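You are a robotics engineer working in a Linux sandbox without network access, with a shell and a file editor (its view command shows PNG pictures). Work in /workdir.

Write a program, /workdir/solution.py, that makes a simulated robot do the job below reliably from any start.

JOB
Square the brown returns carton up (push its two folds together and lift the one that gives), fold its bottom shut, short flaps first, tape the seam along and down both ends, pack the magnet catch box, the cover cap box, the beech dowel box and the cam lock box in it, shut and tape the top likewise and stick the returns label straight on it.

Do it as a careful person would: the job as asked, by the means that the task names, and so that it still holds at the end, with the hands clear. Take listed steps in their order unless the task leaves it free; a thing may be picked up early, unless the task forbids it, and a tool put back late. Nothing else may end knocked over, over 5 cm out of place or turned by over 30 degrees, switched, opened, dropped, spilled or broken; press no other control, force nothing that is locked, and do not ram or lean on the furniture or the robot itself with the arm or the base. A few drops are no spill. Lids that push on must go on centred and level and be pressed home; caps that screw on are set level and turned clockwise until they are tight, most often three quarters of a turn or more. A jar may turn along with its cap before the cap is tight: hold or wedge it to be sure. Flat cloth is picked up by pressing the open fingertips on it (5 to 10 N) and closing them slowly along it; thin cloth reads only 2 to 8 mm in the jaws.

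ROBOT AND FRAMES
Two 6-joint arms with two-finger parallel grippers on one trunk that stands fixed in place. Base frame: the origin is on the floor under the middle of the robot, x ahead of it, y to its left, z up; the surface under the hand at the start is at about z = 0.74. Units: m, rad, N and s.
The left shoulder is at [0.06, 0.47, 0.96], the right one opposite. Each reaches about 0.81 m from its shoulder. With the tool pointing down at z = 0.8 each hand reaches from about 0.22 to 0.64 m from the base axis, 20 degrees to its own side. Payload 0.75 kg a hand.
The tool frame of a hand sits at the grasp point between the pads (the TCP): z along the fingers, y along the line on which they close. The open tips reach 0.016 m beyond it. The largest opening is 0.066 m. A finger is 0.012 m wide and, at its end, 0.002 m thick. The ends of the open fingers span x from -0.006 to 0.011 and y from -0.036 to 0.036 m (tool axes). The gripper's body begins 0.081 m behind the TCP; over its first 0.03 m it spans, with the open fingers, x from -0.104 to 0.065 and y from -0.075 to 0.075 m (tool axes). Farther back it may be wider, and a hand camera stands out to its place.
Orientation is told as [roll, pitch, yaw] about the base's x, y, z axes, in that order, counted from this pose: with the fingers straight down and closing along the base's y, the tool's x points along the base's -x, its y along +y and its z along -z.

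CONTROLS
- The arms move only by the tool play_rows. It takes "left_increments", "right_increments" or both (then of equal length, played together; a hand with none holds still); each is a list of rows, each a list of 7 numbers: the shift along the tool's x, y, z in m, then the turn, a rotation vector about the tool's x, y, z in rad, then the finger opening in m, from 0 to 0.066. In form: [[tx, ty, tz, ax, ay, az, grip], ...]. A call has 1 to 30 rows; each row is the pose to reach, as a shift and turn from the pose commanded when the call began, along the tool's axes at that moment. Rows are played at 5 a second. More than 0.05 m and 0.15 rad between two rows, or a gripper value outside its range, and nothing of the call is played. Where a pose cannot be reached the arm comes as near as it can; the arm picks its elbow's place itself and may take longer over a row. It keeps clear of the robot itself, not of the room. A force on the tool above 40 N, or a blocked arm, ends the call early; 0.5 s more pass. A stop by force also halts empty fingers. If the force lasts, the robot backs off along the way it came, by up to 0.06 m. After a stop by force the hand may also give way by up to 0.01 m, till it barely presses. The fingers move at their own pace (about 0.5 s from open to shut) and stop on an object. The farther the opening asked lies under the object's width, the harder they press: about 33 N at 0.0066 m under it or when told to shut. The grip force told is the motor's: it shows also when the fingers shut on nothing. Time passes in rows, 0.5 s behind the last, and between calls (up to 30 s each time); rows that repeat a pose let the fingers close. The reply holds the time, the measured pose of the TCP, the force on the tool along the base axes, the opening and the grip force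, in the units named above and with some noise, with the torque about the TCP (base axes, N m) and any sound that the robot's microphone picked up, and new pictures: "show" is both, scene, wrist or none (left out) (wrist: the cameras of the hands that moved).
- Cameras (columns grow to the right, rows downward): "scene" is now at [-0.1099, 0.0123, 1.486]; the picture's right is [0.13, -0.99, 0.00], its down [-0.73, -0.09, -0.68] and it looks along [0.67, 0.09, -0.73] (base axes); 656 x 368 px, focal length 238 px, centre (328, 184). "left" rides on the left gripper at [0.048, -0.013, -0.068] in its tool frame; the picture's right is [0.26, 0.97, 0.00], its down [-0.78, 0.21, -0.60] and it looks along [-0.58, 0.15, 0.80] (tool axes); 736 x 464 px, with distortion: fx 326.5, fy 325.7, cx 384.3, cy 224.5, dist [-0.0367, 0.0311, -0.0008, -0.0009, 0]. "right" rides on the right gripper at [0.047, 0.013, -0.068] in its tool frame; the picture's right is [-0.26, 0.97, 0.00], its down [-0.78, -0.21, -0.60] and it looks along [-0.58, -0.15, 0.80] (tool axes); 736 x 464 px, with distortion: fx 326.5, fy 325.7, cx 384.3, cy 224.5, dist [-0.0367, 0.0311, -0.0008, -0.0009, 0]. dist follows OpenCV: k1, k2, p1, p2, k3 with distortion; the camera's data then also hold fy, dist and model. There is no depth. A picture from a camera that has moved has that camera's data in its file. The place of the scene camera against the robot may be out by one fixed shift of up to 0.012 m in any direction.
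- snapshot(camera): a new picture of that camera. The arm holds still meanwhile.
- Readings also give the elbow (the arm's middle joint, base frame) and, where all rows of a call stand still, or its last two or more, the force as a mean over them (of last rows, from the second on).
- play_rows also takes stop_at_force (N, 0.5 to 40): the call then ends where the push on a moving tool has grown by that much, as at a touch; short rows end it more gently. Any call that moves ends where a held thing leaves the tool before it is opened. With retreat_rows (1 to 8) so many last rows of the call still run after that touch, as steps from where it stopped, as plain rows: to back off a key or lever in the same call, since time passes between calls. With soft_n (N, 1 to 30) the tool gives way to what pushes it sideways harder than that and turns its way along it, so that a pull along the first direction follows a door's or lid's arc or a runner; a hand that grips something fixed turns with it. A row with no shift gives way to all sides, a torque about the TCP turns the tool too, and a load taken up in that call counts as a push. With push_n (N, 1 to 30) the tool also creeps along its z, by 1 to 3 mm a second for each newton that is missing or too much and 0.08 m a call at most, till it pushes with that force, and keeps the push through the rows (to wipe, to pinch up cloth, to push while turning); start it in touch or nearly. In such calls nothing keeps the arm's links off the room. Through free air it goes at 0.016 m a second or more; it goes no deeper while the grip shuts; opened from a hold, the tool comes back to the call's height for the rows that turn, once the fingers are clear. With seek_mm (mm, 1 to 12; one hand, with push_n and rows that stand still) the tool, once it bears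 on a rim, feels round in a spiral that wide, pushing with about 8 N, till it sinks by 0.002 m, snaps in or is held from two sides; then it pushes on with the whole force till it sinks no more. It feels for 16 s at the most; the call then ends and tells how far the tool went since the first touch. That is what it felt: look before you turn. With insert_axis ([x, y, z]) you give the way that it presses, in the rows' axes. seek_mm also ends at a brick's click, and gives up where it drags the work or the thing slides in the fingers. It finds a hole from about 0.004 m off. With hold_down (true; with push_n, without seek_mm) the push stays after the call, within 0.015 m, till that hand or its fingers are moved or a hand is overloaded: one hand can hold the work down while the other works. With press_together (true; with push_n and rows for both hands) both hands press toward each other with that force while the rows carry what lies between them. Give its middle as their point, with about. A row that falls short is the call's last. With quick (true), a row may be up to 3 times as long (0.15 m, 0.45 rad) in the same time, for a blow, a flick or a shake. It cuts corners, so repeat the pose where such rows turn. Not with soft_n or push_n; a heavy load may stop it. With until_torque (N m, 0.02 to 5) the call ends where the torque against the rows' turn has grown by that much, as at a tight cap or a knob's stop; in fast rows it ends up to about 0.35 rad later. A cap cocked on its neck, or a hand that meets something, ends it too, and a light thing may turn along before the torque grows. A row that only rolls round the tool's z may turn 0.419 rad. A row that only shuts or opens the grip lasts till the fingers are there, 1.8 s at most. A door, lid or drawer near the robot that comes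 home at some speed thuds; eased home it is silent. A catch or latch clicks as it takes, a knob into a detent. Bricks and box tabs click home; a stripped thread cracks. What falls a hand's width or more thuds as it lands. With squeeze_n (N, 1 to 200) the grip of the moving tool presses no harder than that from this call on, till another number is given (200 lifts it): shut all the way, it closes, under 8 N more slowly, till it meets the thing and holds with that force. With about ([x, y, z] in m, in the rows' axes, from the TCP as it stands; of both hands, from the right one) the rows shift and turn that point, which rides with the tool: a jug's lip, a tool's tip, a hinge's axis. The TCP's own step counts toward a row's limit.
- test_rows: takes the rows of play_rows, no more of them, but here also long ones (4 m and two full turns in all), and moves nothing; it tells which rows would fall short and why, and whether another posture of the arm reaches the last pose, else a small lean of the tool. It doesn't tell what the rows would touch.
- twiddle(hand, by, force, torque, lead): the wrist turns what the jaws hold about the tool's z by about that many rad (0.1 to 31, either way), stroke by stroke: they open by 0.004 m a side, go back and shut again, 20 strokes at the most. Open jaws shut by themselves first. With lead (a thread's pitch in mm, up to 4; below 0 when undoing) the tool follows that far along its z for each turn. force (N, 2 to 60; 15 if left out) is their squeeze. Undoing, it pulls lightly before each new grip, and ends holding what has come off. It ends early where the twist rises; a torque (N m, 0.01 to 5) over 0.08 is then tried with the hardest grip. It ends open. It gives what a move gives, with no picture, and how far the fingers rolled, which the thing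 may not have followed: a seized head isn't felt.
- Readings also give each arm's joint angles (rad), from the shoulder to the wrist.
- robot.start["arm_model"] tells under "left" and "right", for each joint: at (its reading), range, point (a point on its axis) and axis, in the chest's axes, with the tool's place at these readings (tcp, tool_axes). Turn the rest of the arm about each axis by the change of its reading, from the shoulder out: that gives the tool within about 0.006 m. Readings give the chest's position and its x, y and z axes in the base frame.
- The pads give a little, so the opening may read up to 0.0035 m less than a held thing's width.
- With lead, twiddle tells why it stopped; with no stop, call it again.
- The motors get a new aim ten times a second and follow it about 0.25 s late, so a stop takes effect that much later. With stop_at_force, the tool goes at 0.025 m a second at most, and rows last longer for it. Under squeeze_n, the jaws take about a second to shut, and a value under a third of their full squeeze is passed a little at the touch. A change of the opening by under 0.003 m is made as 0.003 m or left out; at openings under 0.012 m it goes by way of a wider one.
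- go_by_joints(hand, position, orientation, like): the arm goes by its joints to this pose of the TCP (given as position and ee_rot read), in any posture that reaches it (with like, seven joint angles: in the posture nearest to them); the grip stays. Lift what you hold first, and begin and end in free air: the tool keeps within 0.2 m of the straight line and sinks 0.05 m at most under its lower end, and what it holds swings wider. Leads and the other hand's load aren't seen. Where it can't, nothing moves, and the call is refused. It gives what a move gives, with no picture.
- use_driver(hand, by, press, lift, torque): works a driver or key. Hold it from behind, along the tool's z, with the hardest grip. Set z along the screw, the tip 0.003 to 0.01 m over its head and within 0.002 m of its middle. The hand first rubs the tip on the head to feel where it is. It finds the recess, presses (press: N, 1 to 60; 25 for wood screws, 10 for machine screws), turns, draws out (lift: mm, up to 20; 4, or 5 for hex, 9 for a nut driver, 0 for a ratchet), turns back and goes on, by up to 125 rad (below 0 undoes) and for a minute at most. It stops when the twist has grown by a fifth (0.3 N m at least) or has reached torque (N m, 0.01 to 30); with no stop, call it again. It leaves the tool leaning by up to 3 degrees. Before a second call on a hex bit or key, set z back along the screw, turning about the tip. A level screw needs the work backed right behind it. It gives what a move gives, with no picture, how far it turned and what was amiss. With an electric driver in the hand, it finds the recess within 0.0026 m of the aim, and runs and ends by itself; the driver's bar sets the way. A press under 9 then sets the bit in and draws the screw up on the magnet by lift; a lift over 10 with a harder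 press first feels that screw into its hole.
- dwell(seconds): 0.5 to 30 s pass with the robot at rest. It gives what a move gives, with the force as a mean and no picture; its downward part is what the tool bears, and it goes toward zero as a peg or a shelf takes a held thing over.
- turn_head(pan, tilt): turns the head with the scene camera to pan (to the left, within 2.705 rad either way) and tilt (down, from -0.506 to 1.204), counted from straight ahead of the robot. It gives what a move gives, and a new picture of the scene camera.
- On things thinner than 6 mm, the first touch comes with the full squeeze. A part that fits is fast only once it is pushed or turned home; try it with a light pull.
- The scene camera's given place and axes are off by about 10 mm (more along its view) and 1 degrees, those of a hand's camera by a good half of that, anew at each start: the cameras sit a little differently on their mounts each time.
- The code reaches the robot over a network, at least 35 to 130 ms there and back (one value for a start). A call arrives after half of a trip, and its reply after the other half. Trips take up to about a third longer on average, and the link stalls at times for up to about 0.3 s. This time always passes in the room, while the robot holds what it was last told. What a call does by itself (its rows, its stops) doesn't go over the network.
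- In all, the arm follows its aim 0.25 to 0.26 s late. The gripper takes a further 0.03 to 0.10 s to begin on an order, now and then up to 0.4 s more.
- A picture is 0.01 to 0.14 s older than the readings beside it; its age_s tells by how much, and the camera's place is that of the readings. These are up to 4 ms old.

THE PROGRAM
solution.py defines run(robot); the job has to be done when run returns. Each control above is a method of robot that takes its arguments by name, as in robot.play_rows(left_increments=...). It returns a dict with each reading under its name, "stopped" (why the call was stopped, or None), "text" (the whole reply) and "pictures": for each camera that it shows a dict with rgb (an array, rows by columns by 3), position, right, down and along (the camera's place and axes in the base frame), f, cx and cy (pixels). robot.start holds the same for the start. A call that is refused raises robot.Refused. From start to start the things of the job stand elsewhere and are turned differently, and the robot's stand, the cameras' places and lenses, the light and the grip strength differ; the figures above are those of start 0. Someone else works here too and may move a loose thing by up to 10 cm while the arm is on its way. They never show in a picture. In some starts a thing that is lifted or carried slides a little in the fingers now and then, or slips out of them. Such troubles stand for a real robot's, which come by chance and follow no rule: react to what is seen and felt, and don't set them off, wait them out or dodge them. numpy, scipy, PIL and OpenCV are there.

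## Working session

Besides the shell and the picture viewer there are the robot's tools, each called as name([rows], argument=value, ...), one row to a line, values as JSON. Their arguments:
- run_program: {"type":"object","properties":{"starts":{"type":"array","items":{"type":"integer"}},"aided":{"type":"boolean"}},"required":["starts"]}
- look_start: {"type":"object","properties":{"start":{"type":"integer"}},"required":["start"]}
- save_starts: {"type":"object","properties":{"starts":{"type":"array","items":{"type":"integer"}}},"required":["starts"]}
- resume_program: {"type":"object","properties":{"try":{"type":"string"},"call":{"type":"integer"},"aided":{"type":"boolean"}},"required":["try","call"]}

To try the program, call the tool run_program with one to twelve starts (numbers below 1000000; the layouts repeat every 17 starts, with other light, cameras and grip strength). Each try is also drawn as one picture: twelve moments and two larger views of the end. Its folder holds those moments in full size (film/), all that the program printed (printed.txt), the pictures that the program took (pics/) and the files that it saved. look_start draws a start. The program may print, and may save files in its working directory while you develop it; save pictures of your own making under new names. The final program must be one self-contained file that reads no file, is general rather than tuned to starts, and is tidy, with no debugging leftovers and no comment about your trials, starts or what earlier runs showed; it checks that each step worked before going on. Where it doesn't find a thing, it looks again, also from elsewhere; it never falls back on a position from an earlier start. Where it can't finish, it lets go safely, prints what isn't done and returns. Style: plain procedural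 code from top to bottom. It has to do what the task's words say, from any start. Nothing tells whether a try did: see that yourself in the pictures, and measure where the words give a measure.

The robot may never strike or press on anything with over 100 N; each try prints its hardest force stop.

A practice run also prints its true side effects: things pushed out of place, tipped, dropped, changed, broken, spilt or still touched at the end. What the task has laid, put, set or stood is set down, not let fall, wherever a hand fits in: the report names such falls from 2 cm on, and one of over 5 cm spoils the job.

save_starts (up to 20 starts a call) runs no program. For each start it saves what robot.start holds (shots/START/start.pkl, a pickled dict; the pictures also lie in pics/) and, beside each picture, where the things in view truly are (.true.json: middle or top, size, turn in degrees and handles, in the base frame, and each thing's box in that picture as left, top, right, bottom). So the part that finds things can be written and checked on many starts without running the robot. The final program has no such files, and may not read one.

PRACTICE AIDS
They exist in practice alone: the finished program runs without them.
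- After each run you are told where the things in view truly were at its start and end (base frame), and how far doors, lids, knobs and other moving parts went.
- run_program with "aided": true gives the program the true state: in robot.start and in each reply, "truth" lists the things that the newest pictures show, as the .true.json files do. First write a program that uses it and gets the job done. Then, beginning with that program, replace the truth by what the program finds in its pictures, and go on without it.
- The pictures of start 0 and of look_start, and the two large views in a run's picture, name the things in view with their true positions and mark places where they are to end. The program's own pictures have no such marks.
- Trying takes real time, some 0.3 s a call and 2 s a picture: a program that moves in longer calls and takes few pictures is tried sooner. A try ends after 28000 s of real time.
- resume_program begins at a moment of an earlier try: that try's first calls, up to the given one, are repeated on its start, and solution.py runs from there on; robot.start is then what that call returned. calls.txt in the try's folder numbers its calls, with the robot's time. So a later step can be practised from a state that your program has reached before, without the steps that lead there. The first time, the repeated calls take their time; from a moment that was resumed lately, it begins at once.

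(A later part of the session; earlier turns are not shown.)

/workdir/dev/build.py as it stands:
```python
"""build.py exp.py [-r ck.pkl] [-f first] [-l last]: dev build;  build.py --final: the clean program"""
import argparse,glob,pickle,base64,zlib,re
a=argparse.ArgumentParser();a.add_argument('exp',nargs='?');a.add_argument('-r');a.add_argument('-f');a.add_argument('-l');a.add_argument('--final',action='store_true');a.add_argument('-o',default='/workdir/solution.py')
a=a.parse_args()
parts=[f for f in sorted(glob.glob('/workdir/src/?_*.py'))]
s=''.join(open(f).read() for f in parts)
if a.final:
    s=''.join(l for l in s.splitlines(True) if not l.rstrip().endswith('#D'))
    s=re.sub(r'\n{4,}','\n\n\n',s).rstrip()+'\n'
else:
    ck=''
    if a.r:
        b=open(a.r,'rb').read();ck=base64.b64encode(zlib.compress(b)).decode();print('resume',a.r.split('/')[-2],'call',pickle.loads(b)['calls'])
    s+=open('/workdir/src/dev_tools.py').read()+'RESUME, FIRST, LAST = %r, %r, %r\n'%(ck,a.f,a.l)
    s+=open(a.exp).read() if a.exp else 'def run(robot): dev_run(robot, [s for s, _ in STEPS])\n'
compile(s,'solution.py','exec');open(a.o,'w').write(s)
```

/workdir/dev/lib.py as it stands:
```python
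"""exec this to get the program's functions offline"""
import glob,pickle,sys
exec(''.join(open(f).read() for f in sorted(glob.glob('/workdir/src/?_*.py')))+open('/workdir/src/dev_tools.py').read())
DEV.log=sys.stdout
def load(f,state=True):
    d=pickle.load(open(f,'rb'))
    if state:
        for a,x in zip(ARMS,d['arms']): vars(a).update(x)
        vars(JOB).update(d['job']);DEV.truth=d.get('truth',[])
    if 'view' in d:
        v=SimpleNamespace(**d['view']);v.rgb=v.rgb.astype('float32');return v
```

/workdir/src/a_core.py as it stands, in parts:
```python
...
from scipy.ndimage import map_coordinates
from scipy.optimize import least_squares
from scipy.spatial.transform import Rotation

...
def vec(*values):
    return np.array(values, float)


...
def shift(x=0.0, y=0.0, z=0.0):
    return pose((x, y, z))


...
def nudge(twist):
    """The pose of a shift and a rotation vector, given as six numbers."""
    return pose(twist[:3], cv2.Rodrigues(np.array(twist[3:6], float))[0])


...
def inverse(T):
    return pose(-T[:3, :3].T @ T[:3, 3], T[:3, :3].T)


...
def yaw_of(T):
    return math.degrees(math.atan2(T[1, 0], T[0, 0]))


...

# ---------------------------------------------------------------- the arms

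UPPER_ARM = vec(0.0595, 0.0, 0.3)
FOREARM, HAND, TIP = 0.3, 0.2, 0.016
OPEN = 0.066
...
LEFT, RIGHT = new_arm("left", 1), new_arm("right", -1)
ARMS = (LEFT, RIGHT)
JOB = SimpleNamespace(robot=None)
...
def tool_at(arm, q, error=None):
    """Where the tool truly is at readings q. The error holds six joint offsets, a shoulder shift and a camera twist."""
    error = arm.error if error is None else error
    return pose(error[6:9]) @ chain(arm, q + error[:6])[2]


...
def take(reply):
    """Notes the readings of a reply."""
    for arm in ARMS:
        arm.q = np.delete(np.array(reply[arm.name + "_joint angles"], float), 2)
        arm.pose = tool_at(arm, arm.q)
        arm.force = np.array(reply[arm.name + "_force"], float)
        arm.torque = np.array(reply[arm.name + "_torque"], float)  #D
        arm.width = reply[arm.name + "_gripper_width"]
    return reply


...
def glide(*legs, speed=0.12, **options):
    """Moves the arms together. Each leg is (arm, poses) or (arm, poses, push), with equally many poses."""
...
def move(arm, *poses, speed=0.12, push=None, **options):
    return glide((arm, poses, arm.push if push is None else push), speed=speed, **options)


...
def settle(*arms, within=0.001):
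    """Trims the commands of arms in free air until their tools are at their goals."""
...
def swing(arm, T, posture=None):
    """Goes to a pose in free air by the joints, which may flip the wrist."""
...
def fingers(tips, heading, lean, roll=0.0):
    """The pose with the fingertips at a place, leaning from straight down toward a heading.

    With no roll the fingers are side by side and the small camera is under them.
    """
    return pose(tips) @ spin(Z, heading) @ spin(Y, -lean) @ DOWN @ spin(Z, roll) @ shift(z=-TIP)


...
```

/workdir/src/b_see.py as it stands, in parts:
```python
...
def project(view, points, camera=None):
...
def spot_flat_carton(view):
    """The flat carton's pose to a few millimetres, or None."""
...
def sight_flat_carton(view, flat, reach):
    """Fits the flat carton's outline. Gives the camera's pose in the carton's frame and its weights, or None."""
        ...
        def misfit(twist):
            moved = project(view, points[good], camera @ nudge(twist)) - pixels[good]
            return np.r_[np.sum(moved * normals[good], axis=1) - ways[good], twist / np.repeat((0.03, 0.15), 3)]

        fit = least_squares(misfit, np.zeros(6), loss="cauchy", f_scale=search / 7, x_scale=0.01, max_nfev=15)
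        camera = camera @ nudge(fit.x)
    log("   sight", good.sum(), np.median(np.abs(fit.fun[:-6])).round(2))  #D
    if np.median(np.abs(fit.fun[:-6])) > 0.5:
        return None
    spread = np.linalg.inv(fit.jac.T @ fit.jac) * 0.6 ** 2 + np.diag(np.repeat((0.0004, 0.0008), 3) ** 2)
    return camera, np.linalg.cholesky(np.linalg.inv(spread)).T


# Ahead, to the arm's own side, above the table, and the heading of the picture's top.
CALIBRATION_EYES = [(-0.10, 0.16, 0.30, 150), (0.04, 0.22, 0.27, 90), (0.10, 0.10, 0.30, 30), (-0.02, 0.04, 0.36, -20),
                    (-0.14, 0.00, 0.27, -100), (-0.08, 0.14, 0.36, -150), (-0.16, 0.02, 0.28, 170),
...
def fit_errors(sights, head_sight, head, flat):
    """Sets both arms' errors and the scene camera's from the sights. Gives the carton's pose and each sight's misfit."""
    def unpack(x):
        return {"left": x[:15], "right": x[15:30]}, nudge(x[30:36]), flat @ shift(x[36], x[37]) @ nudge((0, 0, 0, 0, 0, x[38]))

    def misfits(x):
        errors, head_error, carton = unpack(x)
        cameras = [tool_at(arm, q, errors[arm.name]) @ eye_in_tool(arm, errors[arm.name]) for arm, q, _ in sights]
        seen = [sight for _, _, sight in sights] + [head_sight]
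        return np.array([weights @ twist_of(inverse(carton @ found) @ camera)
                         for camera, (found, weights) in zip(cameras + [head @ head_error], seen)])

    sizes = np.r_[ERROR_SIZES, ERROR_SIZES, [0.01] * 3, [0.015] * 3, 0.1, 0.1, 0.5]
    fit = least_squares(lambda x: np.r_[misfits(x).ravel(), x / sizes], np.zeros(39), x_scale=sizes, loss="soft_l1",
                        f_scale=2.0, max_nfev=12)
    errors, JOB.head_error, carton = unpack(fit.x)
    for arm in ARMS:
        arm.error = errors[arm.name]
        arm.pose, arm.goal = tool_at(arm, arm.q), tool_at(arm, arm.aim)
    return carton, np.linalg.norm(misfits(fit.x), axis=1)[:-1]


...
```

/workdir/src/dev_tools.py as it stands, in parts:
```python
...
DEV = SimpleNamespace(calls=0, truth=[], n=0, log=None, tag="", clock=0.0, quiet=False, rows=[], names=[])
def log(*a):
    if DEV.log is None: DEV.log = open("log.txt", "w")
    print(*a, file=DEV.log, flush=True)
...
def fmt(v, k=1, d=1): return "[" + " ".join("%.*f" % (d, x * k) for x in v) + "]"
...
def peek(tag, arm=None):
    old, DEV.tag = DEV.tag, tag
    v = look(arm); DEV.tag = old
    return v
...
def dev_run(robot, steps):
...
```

```bash
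cd /workdir; cut -c1-170 runs/010_start3/log.txt | grep -v '^  v0'; grep -E '^(left|right|head|misfit|==|flat)' runs/010_start8/log.txt; tail -2 runs/010_start3/calls.txt; head -2 runs/010_start3/calls.txt
```

```text
    2 l p[0.270 0.419 1.059] e[-0.2 -1.0 -1.2] r[-0.1 0.5 -0.2] f[4 -1 3] w66.0 q[0.17 -0.72 2.17 0.07 1.36 -0.18]
    3 r p[0.270 -0.419 1.058] e[0.2 0.9 -1.5] r[-0.1 0.7 0.2] f[4 1 4] w66.0 q[0.18 -0.72 2.16 0.06 1.36 -0.18]
== calibrate call 3 t=5 real 5
flat score 0.82
   sight 187 0.08
    5 l p[0.328 0.045 0.965] e[-1.6 0.6 0.9] r[0.0 0.1 0.2] f[-9 10 -4] w66.0 q[0.87 0.56 1.06 0.32 1.58 0.07]
   sight 140 0.15
    7 l p[0.440 0.094 0.941] e[-0.4 1.5 1.1] r[0.1 -0.4 -0.2] f[-13 12 -4] w66.0 q[0.73 0.77 0.73 0.12 1.72 -1.08]
   sight 157 0.16
    9 l p[0.467 0.024 0.960] e[-0.7 -0.1 -1.3] r[-0.1 0.1 -0.2] f[11 -13 3] w66.0 q[0.91 0.69 0.85 -0.23 1.29 -1.90]
   sight 164 0.13
    11 l p[0.408 -0.051 1.015] e[-0.1 -0.2 -2.0] r[-0.0 0.2 0.1] f[7 -15 3] w66.0 q[1.13 0.55 1.05 -0.52 1.00 -2.42]
   sight 131 0.14
    13 l p[0.313 -0.088 0.933] e[-2.0 -0.1 -1.5] r[0.1 0.2 -0.3] f[5 -11 -1] w66.0 q[1.15 0.47 1.45 -0.03 0.51 2.16]
   sight 131 0.19
    15 l p[0.341 0.025 1.023] e[-0.6 0.6 -0.1] r[0.2 0.1 -0.2] f[-1 1 -4] w66.0 q[0.73 0.44 1.21 0.75 1.40 0.75]
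   sight 182 0.14
    17 l p[0.275 -0.026 0.945] e[-0.8 0.8 0.4] r[0.1 0.1 -0.1] f[-6 13 -4] w66.0 q[1.11 0.64 0.95 0.12 1.49 0.67]
   sight 147 0.21
    19 l p[0.365 0.062 0.944] e[0.4 1.1 -1.0] r[0.1 0.1 0.1] f[8 -12 2] w66.0 q[0.93 0.61 1.00 -0.01 1.58 -0.55]
   sight 167 0.14
    21 l p[0.374 0.110 0.950] e[-0.0 -0.1 -2.0] r[0.4 -0.0 0.1] f[5 -4 -5] w66.0 q[0.67 0.20 2.39 2.59 0.91 0.32]
   sight 124 0.16
    23 l p[0.330 0.085 1.017] e[-0.7 2.5 14.7] r[-1.6 -0.5 0.0] f[-2 8 -2] w66.0 q[1.27 0.14 1.71 -0.85 1.11 -0.91]
   sight 163 0.1
    25 l p[0.270 0.420 1.059] e[-0.3 -0.4 -0.8] r[0.0 0.4 -0.0] f[5 -2 4] w66.0 q[0.18 -0.72 2.17 0.06 1.36 -0.18]
    26 r p[0.330 -0.196 0.966] e[-0.6 0.6 2.0] r[0.2 -0.1 0.2] f[-6 -4 -3] w66.0 q[0.62 0.19 1.63 0.30 1.46 -0.24]
   sight 137 0.13
    28 r p[0.442 -0.244 0.942] e[0.9 -0.8 1.8] r[-0.1 -0.5 0.1] f[-8 -5 -2] w66.0 q[0.49 0.40 1.36 0.10 1.49 -1.36]
   sight 162 0.25
    30 r p[0.492 -0.150 0.961] e[-0.1 -0.0 2.0] r[0.1 -0.1 -0.0] f[-7 -5 -1] w66.0 q[0.70 0.51 1.14 -0.17 1.31 -2.13]
   sight 160 0.14
    32 r p[0.407 -0.101 1.013] e[0.1 -0.2 -3.1] r[-0.2 0.1 -0.1] f[5 8 -0] w66.0 q[0.96 0.09 1.74 -0.53 0.72 -2.46]
   sight 137 0.14
    34 r p[0.313 -0.066 0.931] e[-1.0 -0.5 -3.2] r[-0.2 0.4 -0.1] f[5 7 -1] w66.0 q[0.96 0.08 2.05 0.33 0.32 1.70]
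   sight 129 0.11
    36 r p[0.342 -0.177 1.023] e[-0.0 -0.7 0.9] r[0.0 -0.3 0.1] f[-7 -2 -2] w66.0 q[0.43 0.14 1.65 0.75 1.48 0.43]
   sight 178 0.12
    38 r p[0.293 -0.092 0.944] e[1.3 0.6 2.1] r[0.3 -0.2 -0.1] f[-5 -7 -2] w66.0 q[0.99 0.39 1.37 0.07 1.48 0.55]
   sight 146 0.19
    40 r p[0.410 -0.154 0.938] e[0.9 -0.8 1.9] r[0.2 -0.3 -0.1] f[-10 -9 -3] w66.0 q[0.75 0.72 0.87 -0.04 1.89 -0.75]
   sight 144 0.3
    42 r p[0.373 -0.262 0.949] e[0.1 -0.3 -1.7] r[-0.2 0.2 0.0] f[6 1 -5] w66.0 q[0.09 0.07 2.60 2.01 1.17 0.46]
   sight 147 0.18
    44 r p[0.331 -0.232 1.004] e[0.9 1.9 1.5] r[0.1 0.2 0.2] f[2 4 -2] w66.0 q[1.10 -0.27 2.21 -0.87 0.94 -0.99]
   sight 169 0.13
    46 r p[0.270 -0.419 1.059] e[-0.2 0.7 -1.3] r[-0.2 0.5 0.1] f[2 1 -4] w66.0 q[0.18 -0.72 2.17 0.06 1.36 -0.17]
   sight 185 0.08
misfit [0.8 1.7 3.1 2.4 3.7 1.6 5.2 1.  4.7 3.7 3.7 4.1 5.1 2.6 3.  2.1 4.6 5.
 1.9 3.7]
== report call 47 t=59 real 77
left [0.09 0.14 0.03 -0.63 1.88 -1.06] [1.2 -1.0 1.5 3.2 -0.9 -1.7] [0.57 -0.06 0.08]
right [0.64 -0.13 -0.30 -1.00 0.87 -0.84] [-0.6 0.6 -0.1 0.0 1.3 12.6] [0.25 0.01 -0.11]
head [-3.5 -2.4 -14.0] [0.30 -0.32 0.06]
Traceback (most recent call last):
  File "solution.py", line 643, in dev_run
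    s()
    ~^^
  File "solution.py", line 654, in report
    log("flat", JOB.flat[:2,3].round(4), round(yaw_of(JOB.flat),2), "true", t[:2,3], round(yaw_of(t),2))
                                                                            ~^^^^^^
TypeError: 'NoneType' object is not subscriptable

== calibrate call 3 t=5 real 5
flat score 0.85
misfit [2.1 3.9 2.6 4.7 5.4 3.3 4.3 1.7 4.9 4.  5.1 5.5 8.2 6.9 5.4 4.9 8.6 8.1]
== report call 45 t=52 real 72
left [-0.02 -0.01 -0.01 0.50 -0.16 0.21] [-0.0 0.0 0.0 -0.4 -0.3 -0.2] [0.00 -0.02 -0.04]
right [-0.02 -0.02 -0.02 0.17 -0.50 0.02] [-0.0 0.0 0.1 0.4 -0.1 -0.5] [-0.01 0.02 0.02]
head [0.1 -0.2 -0.1] [0.02 0.02 0.01]
47 58.8 s snapshot
48 60.1 s snapshot
1 1.2 s turn_head
2 2.9 s go_by_joints
```

```bash
cd /workdir; python3 - <<'E'
import re
s=open('src/a_core.py').read()
s=s.replace("from scipy.optimize import least_squares\n","")
s=s.replace('''

# ---------------------------------------------------------------- the arms
''','''

def solve(misfit, sizes, tolerance, rounds=1):
    """The unknowns, of about these sizes, that make the misfits least, and the weights of that finding.

    Misfits well over the tolerance count little.
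    """
    x = np.zeros(len(sizes))
    for _ in range(rounds):
        here = misfit(x * sizes)
        slope = np.column_stack([(misfit((x + step) * sizes) - here) / 1e-3 for step in 1e-3 * np.eye(len(x))])
        change = np.zeros(len(x))
        for ease in (4, 2, 1, 1, 1, 1):
            trust = 1 / (1 + ((here + slope @ change) / (ease * tolerance)) ** 2)
            weights = slope.T @ (slope * trust[:, None]) + np.eye(len(x))
            change = -np.linalg.solve(weights, slope.T @ (trust * here) + x)
        x += change
    return x * sizes, weights / np.outer(sizes, sizes)


# ---------------------------------------------------------------- the arms
''')
open('src/a_core.py','w').write(s)
s=open('src/b_see.py').read()
a=s.index("            moved = project(view, points[good], camera @ nudge(twist))");b=s.index("# Ahead, to the arm's own side")
s=s[:a]+'''            moved = project(view, points[good], camera @ nudge(twist)) - pixels[good]
            return np.sum(moved * normals[good], axis=1) - ways[good]

        change, weights = solve(misfit, np.repeat((0.03, 0.15), 3), search / 7)
        left_over = np.median(np.abs(misfit(change)))
        camera = camera @ nudge(change)
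    log("   sight", good.sum(), left_over.round(2))  #D
    if left_over > 0.5:
        return None
    spread = np.linalg.inv(weights) * 0.6 ** 2 + np.diag(np.repeat((0.0004, 0.0008), 3) ** 2)
    return camera, np.linalg.cholesky(np.linalg.inv(spread)).T


'''+s[b:]
a=s.index("    fit = least_squares(lambda x");b=s.index("    for arm in ARMS:\n        arm.error = errors")
s=s[:a]+'''    x = solve(lambda x: misfits(x).ravel(), sizes, 15.0, rounds=3)[0]
    errors, JOB.head_error, carton = unpack(x)
'''+s[b:]
s=s.replace("np.linalg.norm(misfits(fit.x), axis=1)","np.linalg.norm(misfits(x), axis=1)")
open('src/b_see.py','w').write(s)
E
cat > dev/t_cal.py <<'E'
exec(open('/workdir/dev/lib.py').read())
import io
for run in sys.argv[1:]:
    DEV.log=io.StringIO();t=time.time()
    F=sorted(glob.glob(run+'/v*_calibrate.pkl'));v0=load(F[0]);flat=spot_flat_carton(v0);hs=sight_flat_carton(v0,flat,8);S=[]
    for f in F[1:]:
        c=f.split('/')[-1][4]
        if c=='s':continue
        v=load(f);s=sight_flat_carton(v,flat,44)
        if s:S.append((LEFT if c=='l' else RIGHT,v.q,s))
    DEV.log=sys.stdout
    for sub in (S,S[::2],S[1::2]):
        c,m=fit_errors(sub,hs,v0.camera,flat);print(run,len(sub),'%.1fs'%(time.time()-t),c[:2,3].round(4),round(yaw_of(c),2),m.round(0))
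        for a in ARMS:
            T=inverse(c)@tool_at(a,vec(0.8,0.9,1.2,0.1,0.6,0.1))
            log(a.name, fmt(np.degrees(a.error[:6]),1,2), fmt(a.error[6:12],1000), fmt(np.degrees(a.error[12:]),1,2),fmt(T[:3,3],1000))
E
python3 dev/t_cal.py runs/010_start3 runs/010_start8
```

```text
runs/010_start3 20 1.1s [0.407  0.0073] 0.3 [1. 2. 3. 3. 4. 2. 6. 2. 4. 3. 4. 4. 6. 3. 3. 3. 5. 6. 3. 5.]
left [0.13 0.49 -0.25 -0.63 1.84 -1.07] [1.5 -0.1 4.6 3.3 -1.3 -0.2] [0.55 -0.06 0.08] [71.5 16.0 26.2]
right [0.60 -0.08 -0.36 -0.97 0.90 -0.85] [-0.1 -0.1 -0.1 -0.1 1.2 12.6] [0.22 0.02 -0.10] [70.4 -24.7 29.5]
runs/010_start3 10 1.3s [0.4064 0.0071] 0.24 [1. 4. 3. 5. 4. 3. 5. 3. 5. 3.]
left [0.16 0.31 -0.11 -0.60 1.83 -1.15] [1.4 -0.0 4.0 3.6 -1.6 0.6] [0.54 -0.10 0.06] [71.6 16.2 26.8]
right [0.62 -0.29 -0.16 -0.92 0.88 -0.76] [0.0 -0.2 -0.6 0.4 0.2 12.9] [0.08 -0.01 -0.12] [70.7 -24.7 30.1]
runs/010_start3 10 1.5s [0.4067 0.0084] 0.4 [1. 2. 1. 1. 2. 4. 4. 2. 5. 4.]
left [0.15 0.27 -0.04 -0.72 1.91 -0.93] [1.7 -0.9 1.9 3.0 -1.4 -2.6] [0.46 -0.06 0.06] [71.5 14.4 24.6]
right [0.68 -0.00 -0.47 -0.97 0.95 -0.96] [-0.2 0.6 -0.8 -1.0 1.4 11.8] [0.25 0.10 -0.05] [70.1 -24.4 28.7]
runs/010_start8 18 1.0s [ 0.4043 -0.1264] -5.55 [2. 4. 3. 2. 5. 3. 4. 2. 3. 4. 6. 9. 4. 5. 3. 4. 9. 3.]
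left [-1.33 0.11 0.08 3.94 -0.26 0.51] [2.3 3.3 3.7 -2.0 -5.6 -4.5] [-0.10 -0.12 -0.14] [69.7 161.1 31.5]
right [0.26 -0.39 -0.33 0.99 -1.37 -1.16] [-3.1 -2.5 -1.3 5.9 -3.0 -2.3] [0.63 0.45 0.13] [65.1 119.4 35.3]
runs/010_start8 9 1.2s [ 0.4039 -0.1244] -5.46 [2. 4. 4. 3. 3. 4. 4. 2. 7.]
left [-1.23 0.09 0.09 3.86 -0.26 0.65] [2.9 5.4 2.7 -2.1 -5.4 -4.8] [-0.08 -0.19 -0.22] [70.4 160.5 30.6]
right [0.75 -0.51 -0.53 0.85 -1.37 -0.97] [-3.7 -4.7 -0.1 4.3 -3.4 1.0] [0.64 0.78 0.42] [62.3 119.3 39.0]
runs/010_start8 9 1.4s [ 0.4048 -0.1256] -5.59 [3. 1. 2. 2. 4. 7. 2. 4. 4.]
left [-1.44 0.06 0.15 3.98 -0.19 0.42] [2.0 1.9 2.2 -2.1 -5.7 -7.0] [-0.20 -0.03 -0.07] [69.4 159.9 29.9]
right [0.03 -0.13 -0.56 1.19 -1.25 -1.32] [-2.9 -1.1 -1.0 6.5 -3.5 -2.7] [0.55 0.31 0.00] [66.4 118.8 34.0]
```

```bash
cd /workdir
cat > dev/x2.py <<'E'
def sq():
    F = JOB.flat; yaw = yaw_of(F)
    lp = lambda a, z, lean=30: F @ fingers((0, a, z), -90, lean)
    rp = lambda a, z, lean=30: F @ fingers((0, a, z), 90, lean)
    swing(LEFT, lp(0.125, 0.10)); swing(RIGHT, rp(-0.275, 0.10))
    glide((LEFT, [lp(0.118, 0.02)]), (RIGHT, [rp(-0.27, 0.02)])); settle(LEFT, RIGHT)
    glide((LEFT, [lp(0.116, 0.004)]), (RIGHT, [rp(-0.268, 0.004)]), speed=0.03)
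    peek("down")
    d = F[:3, 1]
    glide((LEFT, [lp(0.110, 0.004)]), (RIGHT, [rp(-0.259, 0.004)]), speed=0.02)
    glide((LEFT, [lp(0.110, 0.004)] * 4, -6 * d), (RIGHT, [rp(-0.259, 0.004)] * 4, 6 * d), speed=0.02)
    peek("squeezed"); peek("sq", RIGHT); peek("sq", LEFT)
    def arc(phi):
        f = math.radians(phi)
        return rp(-0.105 - 0.15 * math.cos(f) - 0.004, 0.15 * math.sin(f) - 0.001)
    last = 2
    for phi in (8, 20, 40, 60, 80, 90):
        ph = np.linspace(last, phi, 5)[1:]; last = phi
        k = 6 if phi < 30 else 3
        glide((LEFT, [LEFT.goal] * 4, -k * d), (RIGHT, [arc(p) for p in ph], k * d), speed=0.04)
        peek("phi%d" % phi)
    move(RIGHT, shift(*(-0.05 * d + 0.03 * Z)) @ RIGHT.goal, push=0 * d)
    peek("free")
    for k in range(2):
        take(JOB.robot.dwell(seconds=5)); peek("later")
def run(robot): dev_run(robot, [calibrate, sq])
E
python3 dev/build.py dev/x2.py
```

```text
(no output)
```

run_program(starts=[3], aided=true)

```text
start 3: the program ran to its end; ended at 96 s after 76 calls; force stops 2, the hardest at 40 N; side effects: none; picture: runs/011_start3/film.png
truly, at the start (base frame, m): brown returns carton middle [0.41, 0.005, 0.742], turned -90.0 degrees; magnet catch box middle [0.447, 0.315, 0.767], turned 159.0 degrees; brown returns carton inside top [0.365, 0.005, 0.818], turned -90.0 degrees; cover cap box middle [0.35, 0.353, 0.767], turned 159.0 degrees; beech dowel box middle [0.412, 0.225, 0.767], turned 159.0 degrees; cam lock box middle [0.315, 0.263, 0.767], turned 159.0 degrees; returns label middle [0.514, -0.335, 0.815], turned -90.0 degrees; returns board middle [0.381, 0.289, 0.744], turned 159.0 degrees; brown returns carton back bottom flap middle [0.321, -0.145,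 0.751], turned to 0.0 degrees (shut 90.0, open 0.0); brown returns carton front bottom flap middle [0.321, 0.005, 0.742], turned to 0.0 degrees (shut 90.0, open 0.0); brown returns carton back wall middle [0.41, -0.145, 0.751], turned to 178.0 degrees (shut 90.0, open 0.0); brown returns carton left bottom flap middle [0.325, 0.035, 0.748], turned to 0.0 degrees (shut 90.0, open 0.0); brown returns carton left wall middle [0.41, 0.035, 0.748], turned to 2.0 degrees (shut 90.0, open 0.0); brown returns carton back top flap middle [0.499, -0.145, 0.751], turned to 0.0 degrees (shut 90.0, open 0.0); brown returns carton front top flap middle [0.499, 0.005, 0.742], turned to 0.0 degrees (shut 90.0, open 0.0); brown returns carton left top flap middle [0.495, 0.035, 0.748], turned to 0.0 degrees (shut 90.0, open 0.0)
truly, at the end (base frame, m): brown returns carton middle [0.41, 0.005, 0.742], turned -90.0 degrees; magnet catch box middle [0.447, 0.315, 0.767], turned 159.0 degrees; brown returns carton inside top [0.365, 0.005, 0.818], turned -90.0 degrees; cover cap box middle [0.35, 0.353, 0.767], turned 159.0 degrees; beech dowel box middle [0.412, 0.225, 0.767], turned 159.0 degrees; cam lock box middle [0.315, 0.263, 0.767], turned 159.0 degrees; returns label middle [0.514, -0.335, 0.815], turned -90.0 degrees; brown returns carton left wall middle [0.41, 0.035, 0.748], turned to 2.0 degrees (shut 90.0, open 0.0); brown returns carton left top flap middle [0.495, 0.035, 0.748], turned to 0.0 degrees (shut 90.0, open 0.0); brown returns carton left bottom flap middle [0.325, 0.035, 0.748], turned to 0.0 degrees (shut 90.0, open 0.0); brown returns carton front top flap middle [0.499, 0.005, 0.742], turned to 0.0 degrees (shut 90.0, open 0.0); brown returns carton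 front bottom flap middle [0.321, 0.005, 0.742], turned to 0.0 degrees (shut 90.0, open 0.0); returns board middle [0.381, 0.289, 0.744], turned 159.0 degrees; brown returns carton back wall middle [0.41, -0.145, 0.751], turned to 178.0 degrees (shut 90.0, open 0.0); brown returns carton back bottom flap middle [0.321, -0.145, 0.751], turned to 0.0 degrees (shut 90.0, open 0.0); brown returns carton back top flap middle [0.499, -0.145, 0.751], turned to 0.0 degrees (shut 90.0, open 0.0)
truly, parts that move: brown returns carton back bottom flap turns from 90 (shut) to 0 (open) degrees: 0 at the start, 0 to 0 on the way, 0 at the end; brown returns carton front bottom flap turns from 90 (shut) to 0 (open) degrees: 0 at the start, 0 to 0 on the way, 0 at the end; brown returns carton back wall turns from 90 (shut) to 0 (open) degrees: 178 at the start, 178 to 178 on the way, 178 at the end; brown returns carton left bottom flap turns from 90 (shut) to 0 (open) degrees: 0 at the start, 0 to 0 on the way, 0 at the end; brown returns carton left wall turns from 90 (shut) to 0 (open) degrees: 2 at the start, 2 to 2 on the way, 2 at the end; brown returns carton back top flap turns from 90 (shut) to 0 (open) degrees: 0 at the start, 0 to 0 on the way, 0 at the end; brown returns carton front top flap turns from 90 (shut) to 0 (open) degrees: 0 at the start, 0 to 0 on the way, 0 at the end; brown returns carton left top flap turns from 90 (shut) to 0 (open) degrees: 0 at the start, 0 to 0 on the way, 0 at the end
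```

```bash
cd /workdir; cat > dev/lg <<'E'
#!/bin/bash
# lg run [from-step] [width]
sed -n "/^== ${2:-.}/,\$p" /workdir/runs/$1*/log.txt | cut -c1-${3:-150}
E
chmod +x dev/lg; dev/lg 011 sq
```

```text
== sq call 47 t=58 real 74
    48 l p[0.406 0.132 0.841] e[-0.1 0.2 1.3] r[-0.0 -0.2 -0.2] f[-6 5 1] w66.0 q[0.59 0.41 1.82 0.70 0.68 -1.45]
    49 r p[0.410 -0.267 0.842] e[1.3 1.4 2.4] r[-0.1 -0.3 0.2] f[-5 -2 2] w66.0 q[0.26 0.28 2.03 0.73 0.81 -1.80]
    50 l p[0.408 0.124 0.762] e[2.1 -1.2 2.3] r[-0.1 -0.3 -0.1] f[-6 5 4] w66.0 q[0.60 0.61 1.81 0.87 0.54 -1.65]
    50 r p[0.413 -0.254 0.779] e[3.9 8.5 18.7] r[1.1 -2.8 1.8] f[-15 -2 26] w64.4 q[0.28 0.45 2.06 0.93 0.65 -2.06]
    51 l p[0.408 0.123 0.762] e[2.0 -1.8 1.7] r[-0.3 -0.3 -0.0] f[0 -0 -0] w66.0 q[0.60 0.61 1.81 0.88 0.54 -1.66]
    51 r p[0.414 -0.253 0.779] e[5.4 9.3 19.2] r[1.2 -3.3 2.4] f[-2 2 3] w65.6 q[0.28 0.45 2.05 0.93 0.65 -2.08]
    !! stopped in row 1 (right hand): the force on the tool passed its limit at 40 N (the readings are from after the stop); the commanded pose is now
    52 l p[0.412 0.118 0.756] e[5.7 -5.1 11.6] r[-1.0 -1.4 -0.1] f[-2 2 3] w66.0 q[0.61 0.63 1.80 0.92 0.51 -1.71]
    52 r p[0.421 -0.250 0.777] e[12.1 10.9 33.0] r[2.0 -4.6 1.7] f[-20 -1 34] w64.2 q[0.28 0.47 2.05 0.98 0.63 -2.12]
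  v023s_down t=67 C[0.41, 0.005, 0.742] yaw-90 tilt0 bbf=0 btf=0 bw=178 fbf=0 ftf=0 lbf=0 ltf=0 lw=2
    54 l p[0.411 0.114 0.755] e[4.6 -2.6 11.4] r[-0.2 -1.4 -0.3] f[0 -1 -0] w66.0 q[0.62 0.64 1.79 0.89 0.51 -1.67]
    54 r p[0.426 -0.246 0.777] e[16.4 5.3 33.1] r[1.9 -4.2 0.2] f[-7 -3 7] w64.2 q[0.29 0.47 2.03 0.98 0.62 -2.08]
    !! stopped in row 3 (right hand): the force on the tool passed its limit at 40 N (the readings are from after the stop); the commanded pose is now
    55 l p[0.407 0.109 0.757] e[0.6 -8.0 12.5] r[-1.6 -0.6 -0.1] f[-2 2 3] w66.0 q[0.62 0.64 1.79 0.93 0.52 -1.69]
    55 r p[0.426 -0.245 0.776] e[16.4 6.6 32.0] r[1.7 -4.7 0.1] f[-13 -10 30] w65.0 q[0.30 0.47 2.04 0.99 0.61 -2.08]
  v024s_squeezed t=72 C[0.41, 0.005, 0.742] yaw-90 tilt0 bbf=0 btf=0 bw=178 fbf=0 ftf=0 lbf=0 ltf=0 lw=2
  v025r_sq t=72 
  v026l_sq t=72 
    59 l p[0.407 0.109 0.757] e[0.6 -8.0 12.5] r[-1.6 -0.6 -0.1] f[-3 1 1] w66.0 q[0.62 0.64 1.79 0.93 0.52 -1.69]
    59 r p[0.410 -0.239 0.772] e[1.2 11.2 12.5] r[1.1 -1.6 1.2] f[6 2 -3] w66.0 q[0.32 0.48 2.04 0.94 0.64 -2.02]
  v027s_phi8 t=73 C[0.41, 0.005, 0.742] yaw-90 tilt0 bbf=0 btf=0 bw=178 lbf=0 ltf=0 lw=2 rbf=-0 rtf=-0 rw=2
    61 l p[0.407 0.109 0.757] e[0.6 -8.0 12.5] r[-1.6 -0.6 -0.1] f[-2 1 2] w66.0 q[0.62 0.64 1.79 0.93 0.52 -1.69]
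    61 r p[0.409 -0.233 0.800] e[0.9 10.0 9.3] r[0.8 -1.2 0.9] f[-1 -1 -6] w66.0 q[0.34 0.41 2.03 0.86 0.68 -1.89]
  v028s_phi20 t=75 C[0.41, 0.005, 0.742] yaw-90 tilt0 btf=0 bw=178 ftf=0 lbf=0 ltf=0 lw=2 rbf=-0 rtf=-0 rw=2
    63 l p[0.408 0.111 0.756] e[1.9 -6.2 11.9] r[-1.4 -0.7 -0.0] f[4 -2 1] w66.0 q[0.62 0.64 1.79 0.93 0.52 -1.69]
    63 r p[0.411 -0.212 0.844] e[2.3 4.4 8.5] r[0.5 -1.3 0.9] f[0 -0 -5] w66.0 q[0.39 0.32 1.97 0.75 0.75 -1.70]
  v029s_phi40 t=77 C[0.41, 0.005, 0.742] yaw-90 tilt0 bw=178 fbf=0 ftf=0 lbf=0 ltf=0 lw=2 rbf=-0 rtf=-0 rw=2
    65 l p[0.408 0.111 0.755] e[1.3 -5.5 10.4] r[-1.2 -0.6 0.0] f[0 -0 1] w66.0 q[0.62 0.64 1.79 0.93 0.52 -1.69]
    65 r p[0.408 -0.171 0.877] e[-0.3 5.4 7.6] r[0.4 -1.5 0.5] f[-0 -0 -5] w66.0 q[0.49 0.29 1.87 0.67 0.79 -1.49]
  v030s_phi60 t=79 C[0.41, 0.005, 0.742] yaw-90 tilt0 btf=0 bw=178 fbf=0 ftf=0 lbf=0 ltf=0 lw=2 rtf=-0 rw=2
    67 l p[0.408 0.112 0.754] e[1.3 -5.3 10.3] r[-1.1 -0.6 0.1] f[0 -1 1] w66.0 q[0.62 0.64 1.79 0.93 0.52 -1.69]
    67 r p[0.407 -0.122 0.896] e[-0.9 6.0 9.1] r[0.4 -1.5 0.5] f[-6 -5 0] w66.0 q[0.60 0.33 1.74 0.60 0.81 -1.32]
  v031s_phi80 t=82 C[0.41, 0.005, 0.742] yaw-90 tilt0 bbf=0 bw=178 fbf=0 ftf=0 lbf=0 ltf=0 lw=2 rw=2
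    69 l p[0.408 0.112 0.754] e[1.3 -5.3 10.3] r[-1.1 -0.6 0.1] f[-0 0 1] w66.0 q[0.62 0.64 1.79 0.93 0.52 -1.69]
    69 r p[0.406 -0.098 0.900] e[-1.5 3.9 10.6] r[0.4 -1.5 0.3] f[-7 -5 -1] w66.0 q[0.64 0.37 1.67 0.57 0.82 -1.24]
  v032s_phi90 t=83 C[0.41, 0.005, 0.742] yaw-90 tilt0 bbf=0 bw=178 fbf=0 ftf=0 lbf=0 ltf=0 lw=2 rw=2
    71 r p[0.407 -0.152 0.924] e[-1.3 -0.3 5.4] r[-0.1 -1.2 0.4] f[8 4 -1] w66.0 q[0.54 0.25 1.76 0.57 0.90 -1.32]
  v033s_free t=84 C[0.41, 0.005, 0.742] yaw-90 tilt0 bbf=0 bw=178 fbf=0 ftf=0 lbf=0 ltf=0 lw=2 rw=2
  v034s_later t=90 C[0.41, 0.005, 0.742] yaw-90 tilt0 bbf=0 bw=178 fbf=0 ftf=0 lbf=0 ltf=0 lw=2 rw=2
  v035s_later t=96 C[0.41, 0.005, 0.742] yaw-90 tilt0 bbf=0 bw=178 fbf=0 ftf=0 lbf=0 ltf=0 lw=2 rw=2
== end call 76 t=96 real 122
```

```bash
cd /workdir; python3 dev/mont.py runs/011_start3/v02[456]*.pkl -c 2 -f; ls runs/011_start3/film
```

```text
00_0s.png
01_5s.png
02_22s.png
03_36s.png
04_48s.png
05_64s.png
06_72s.png
07_77s.png
08_82s.png
09_84s.png
10_96s.png
11_96s.png
```

View /workdir/dev/v.png

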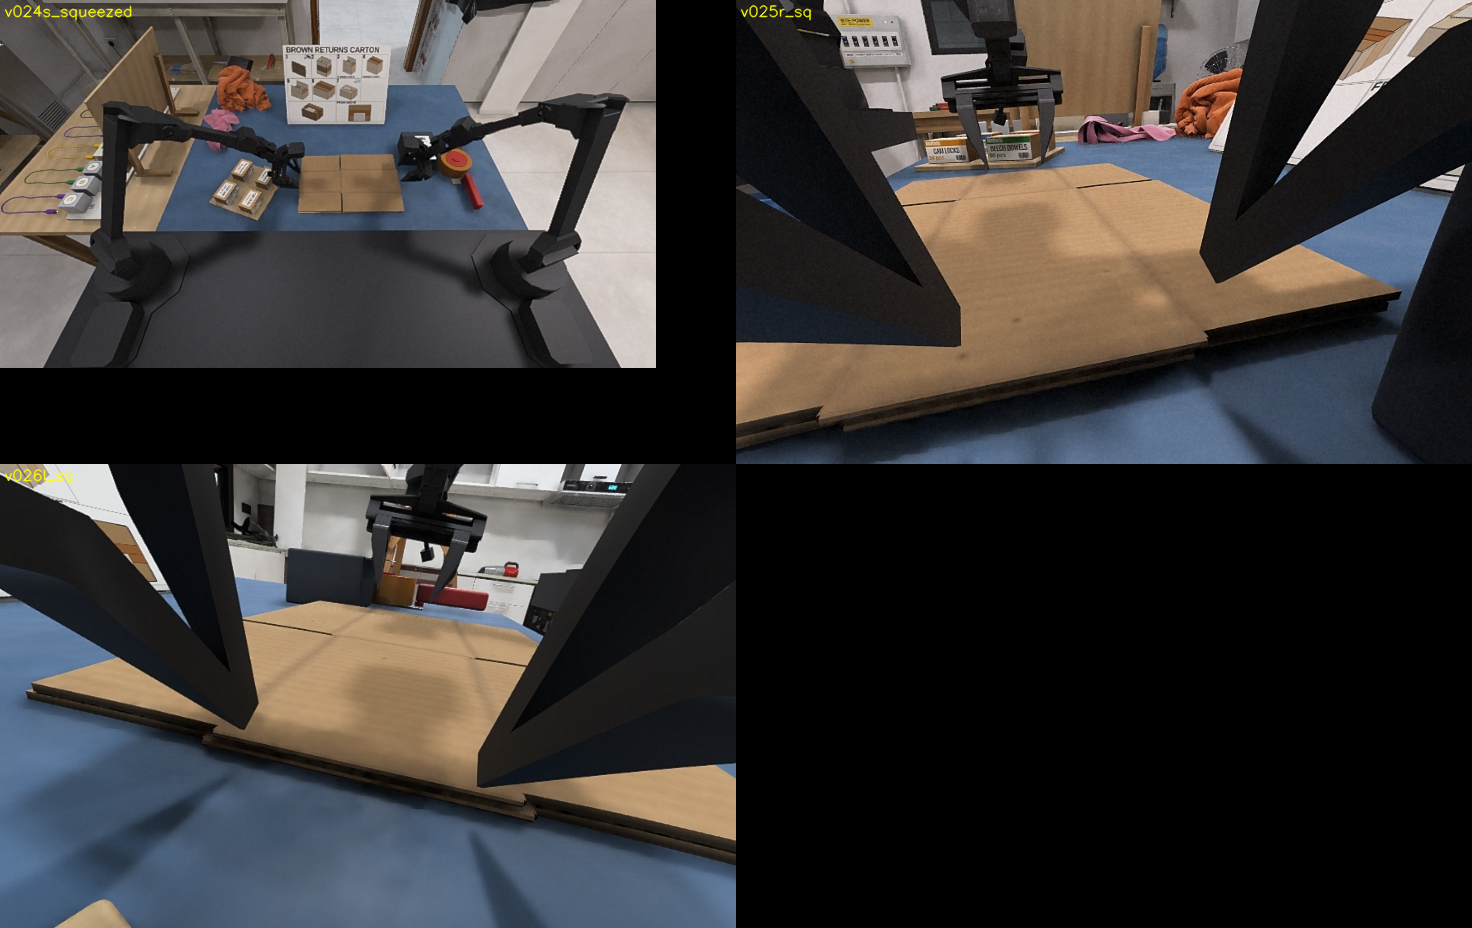

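View /workdir/runs/011_start3/film.png

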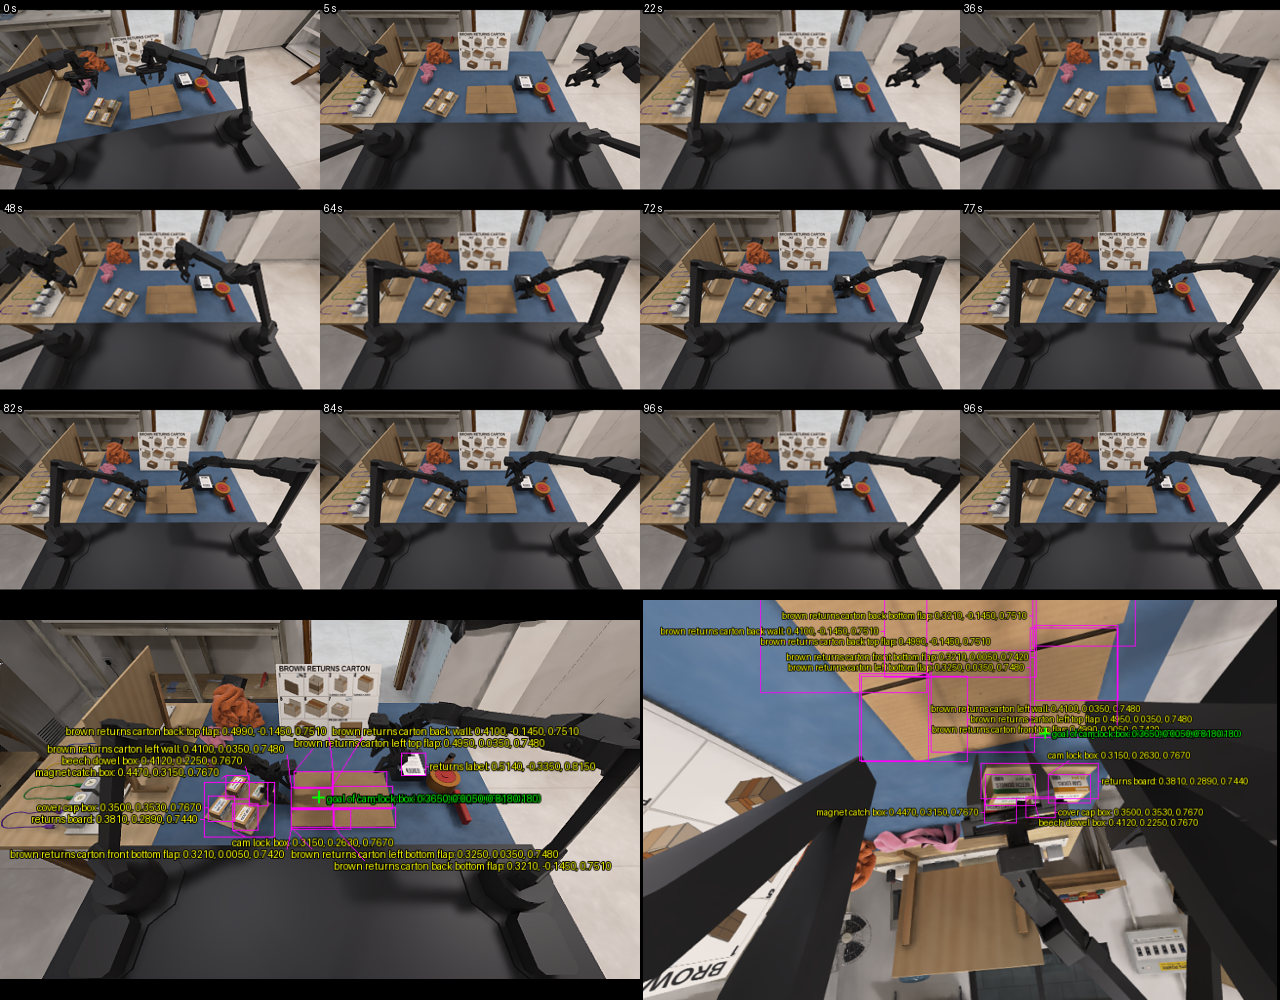

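```bash
cd /workdir; grep -h '!!' runs/011_start3/log.txt | head -1; sed -i 's/\[:300\])$/[:700])/' src/dev_tools.py
cat > dev/x2.py <<'E'
def sq():
    F = JOB.flat; yaw = yaw_of(F)
    lp = lambda a, z, lean=20: F @ fingers((0, a, z), -90, lean)
    rp = lambda a, z, lean=20: F @ fingers((-0.01, a, z), 90, lean)
    RIGHT.grip = 0.015
    swing(LEFT, lp(0.125, 0.10)); swing(RIGHT, rp(-0.275, 0.10))
    glide((LEFT, [lp(0.118, 0.02)]), (RIGHT, [rp(-0.27, 0.02)])); settle(LEFT, RIGHT)
    glide((LEFT, [lp(0.116, 0.004)]), (RIGHT, [rp(-0.268, 0.004)]), speed=0.03)
    peek("down")
    d = F[:3, 1]
    glide((LEFT, [lp(0.110, 0.004)]), (RIGHT, [rp(-0.259, 0.004)]), speed=0.02)
    glide((LEFT, [lp(0.110, 0.004)] * 4, -6 * d), (RIGHT, [rp(-0.259, 0.004)] * 4, 6 * d), speed=0.02)
    peek("squeezed"); peek("sq", RIGHT); peek("sq", LEFT)
    def arc(phi):
        f = math.radians(phi)
        return rp(-0.105 - 0.15 * math.cos(f) - 0.004, 0.15 * math.sin(f) - 0.001)
    last = 2
    for phi in (8, 20, 40, 60, 80, 90):
        ph = np.linspace(last, phi, 5)[1:]; last = phi
        k = 6 if phi < 30 else 3
        glide((LEFT, [LEFT.goal] * 4, -k * d), (RIGHT, [arc(p) for p in ph], k * d), speed=0.04)
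        peek("phi%d" % phi)
    move(RIGHT, shift(*(-0.05 * d + 0.03 * Z)) @ RIGHT.goal, push=0 * d)
    peek("free")
    for k in range(2):
        take(JOB.robot.dwell(seconds=5)); peek("later")
def run(robot): dev_run(robot, [calibrate, sq])
E
python3 dev/build.py dev/x2.py -r runs/011_start3/ck_sq.pkl
```

```text
    !! stopped in row 1 (right hand): the force on the tool passed its limit at 40 N (the readings are from after the stop); the commanded pose is now the measured one stopped in row 1 (right hand): the force on the tool passed its limit at 40 N (the readings are from after the stop); the commanded pose is now the measured one
resume 011_start3 call 47
```

resume_program(try="011_start3", call=47, aided=true)

```text
start 3: the program ran to its end; ended at 94 s after 31 calls; force stops 2, the hardest at 40 N; side effects: none; picture: runs/012_start3/film.png
truly, at the start (base frame, m): brown returns carton middle [0.41, 0.005, 0.742], turned -90.0 degrees; magnet catch box middle [0.447, 0.315, 0.767], turned 159.0 degrees; brown returns carton inside top [0.365, 0.005, 0.818], turned -90.0 degrees; cover cap box middle [0.35, 0.353, 0.767], turned 159.0 degrees; beech dowel box middle [0.412, 0.225, 0.767], turned 159.0 degrees; cam lock box middle [0.315, 0.263, 0.767], turned 159.0 degrees; returns label middle [0.514, -0.335, 0.815], turned -90.0 degrees; returns board middle [0.381, 0.289, 0.744], turned 159.0 degrees; brown returns carton back bottom flap middle [0.321, -0.145, 0.751], turned to 0.0 degrees (shut 90.0, open 0.0); brown returns carton front bottom flap middle [0.321, 0.005, 0.742], turned to 0.0 degrees (shut 90.0, open 0.0); brown returns carton back wall middle [0.41, -0.145, 0.751], turned to 178.0 degrees (shut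 90.0, open 0.0); brown returns carton left bottom flap middle [0.325, 0.035, 0.748], turned to 0.0 degrees (shut 90.0, open 0.0); brown returns carton left wall middle [0.41, 0.035, 0.748], turned to 2.0 degrees (shut 90.0, open 0.0); brown returns carton back top flap middle [0.499, -0.145, 0.751], turned to 0.0 degrees (shut 90.0, open 0.0); brown returns carton front top flap middle [0.499, 0.005, 0.742], turned to 0.0 degrees (shut 90.0, open 0.0); brown returns carton left top flap middle [0.495, 0.035, 0.748], turned to 0.0 degrees (shut 90.0, open 0.0)
truly, at the end (base frame, m): brown returns carton middle [0.435, 0.043, 0.742], turned -85.0 degrees; magnet catch box middle [0.447, 0.315, 0.767], turned 159.0 degrees; brown returns carton inside top [0.39, 0.039, 0.819], turned -85.0 degrees; cover cap box middle [0.35, 0.353, 0.767], turned 159.0 degrees; beech dowel box middle [0.412, 0.225, 0.767], turned 159.0 degrees; cam lock box middle [0.315, 0.263, 0.767], turned 159.0 degrees; returns label middle [0.514, -0.335, 0.815], turned -90.0 degrees; brown returns carton left wall middle [0.432, 0.073, 0.748], turned to 2.0 degrees (shut 90.0, open 0.0); brown returns carton left top flap middle [0.517, 0.08, 0.748], turned to 0.2 degrees (shut 90.0, open 0.0); brown returns carton left bottom flap middle [0.348, 0.066, 0.748], turned to 0.2 degrees (shut 90.0, open 0.0); brown returns carton front top flap middle [0.523, 0.05, 0.742], turned to -0.0 degrees (shut 90.0, open 0.0); brown returns carton front bottom flap middle [0.346, 0.035, 0.742], turned to 0.2 degrees (shut 90.0, open 0.0); returns board middle [0.381, 0.289, 0.744], turned 159.0 degrees; label feeder middle [0.54, -0.335, 0.777], turned -90.0 degrees; brown returns carton right wall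 middle [0.45, -0.137, 0.744], turned to 2.0 degrees (shut 90.0, open 0.0); brown returns carton back wall middle [0.447, -0.107, 0.751], turned to 178.0 degrees (shut 90.0, open 0.0)
truly, parts that move: brown returns carton back bottom flap turns from 90 (shut) to 0 (open) degrees: 0 at the start, 0 to 0 on the way, 0 at the end; brown returns carton front bottom flap turns from 90 (shut) to 0 (open) degrees: 0 at the start, 0 to 0.2 on the way, 0.2 at the end; brown returns carton back wall turns from 90 (shut) to 0 (open) degrees: 178 at the start, 178 to 178 on the way, 178 at the end; brown returns carton left bottom flap turns from 90 (shut) to 0 (open) degrees: 0 at the start, 0 to 0.2 on the way, 0.2 at the end; brown returns carton left wall turns from 90 (shut) to 0 (open) degrees: 2 at the start, 2 to 2.1 on the way, 2 at the end; brown returns carton back top flap turns from 90 (shut) to 0 (open) degrees: 0 at the start, 0 to 0 on the way, 0 at the end; brown returns carton front top flap turns from 90 (shut) to 0 (open) degrees: 0 at the start, 0 to 0 on the way, -0 at the end; brown returns carton left top flap turns from 90 (shut) to 0 (open) degrees: 0 at the start, 0 to 0.2 on the way, 0.2 at the end
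```

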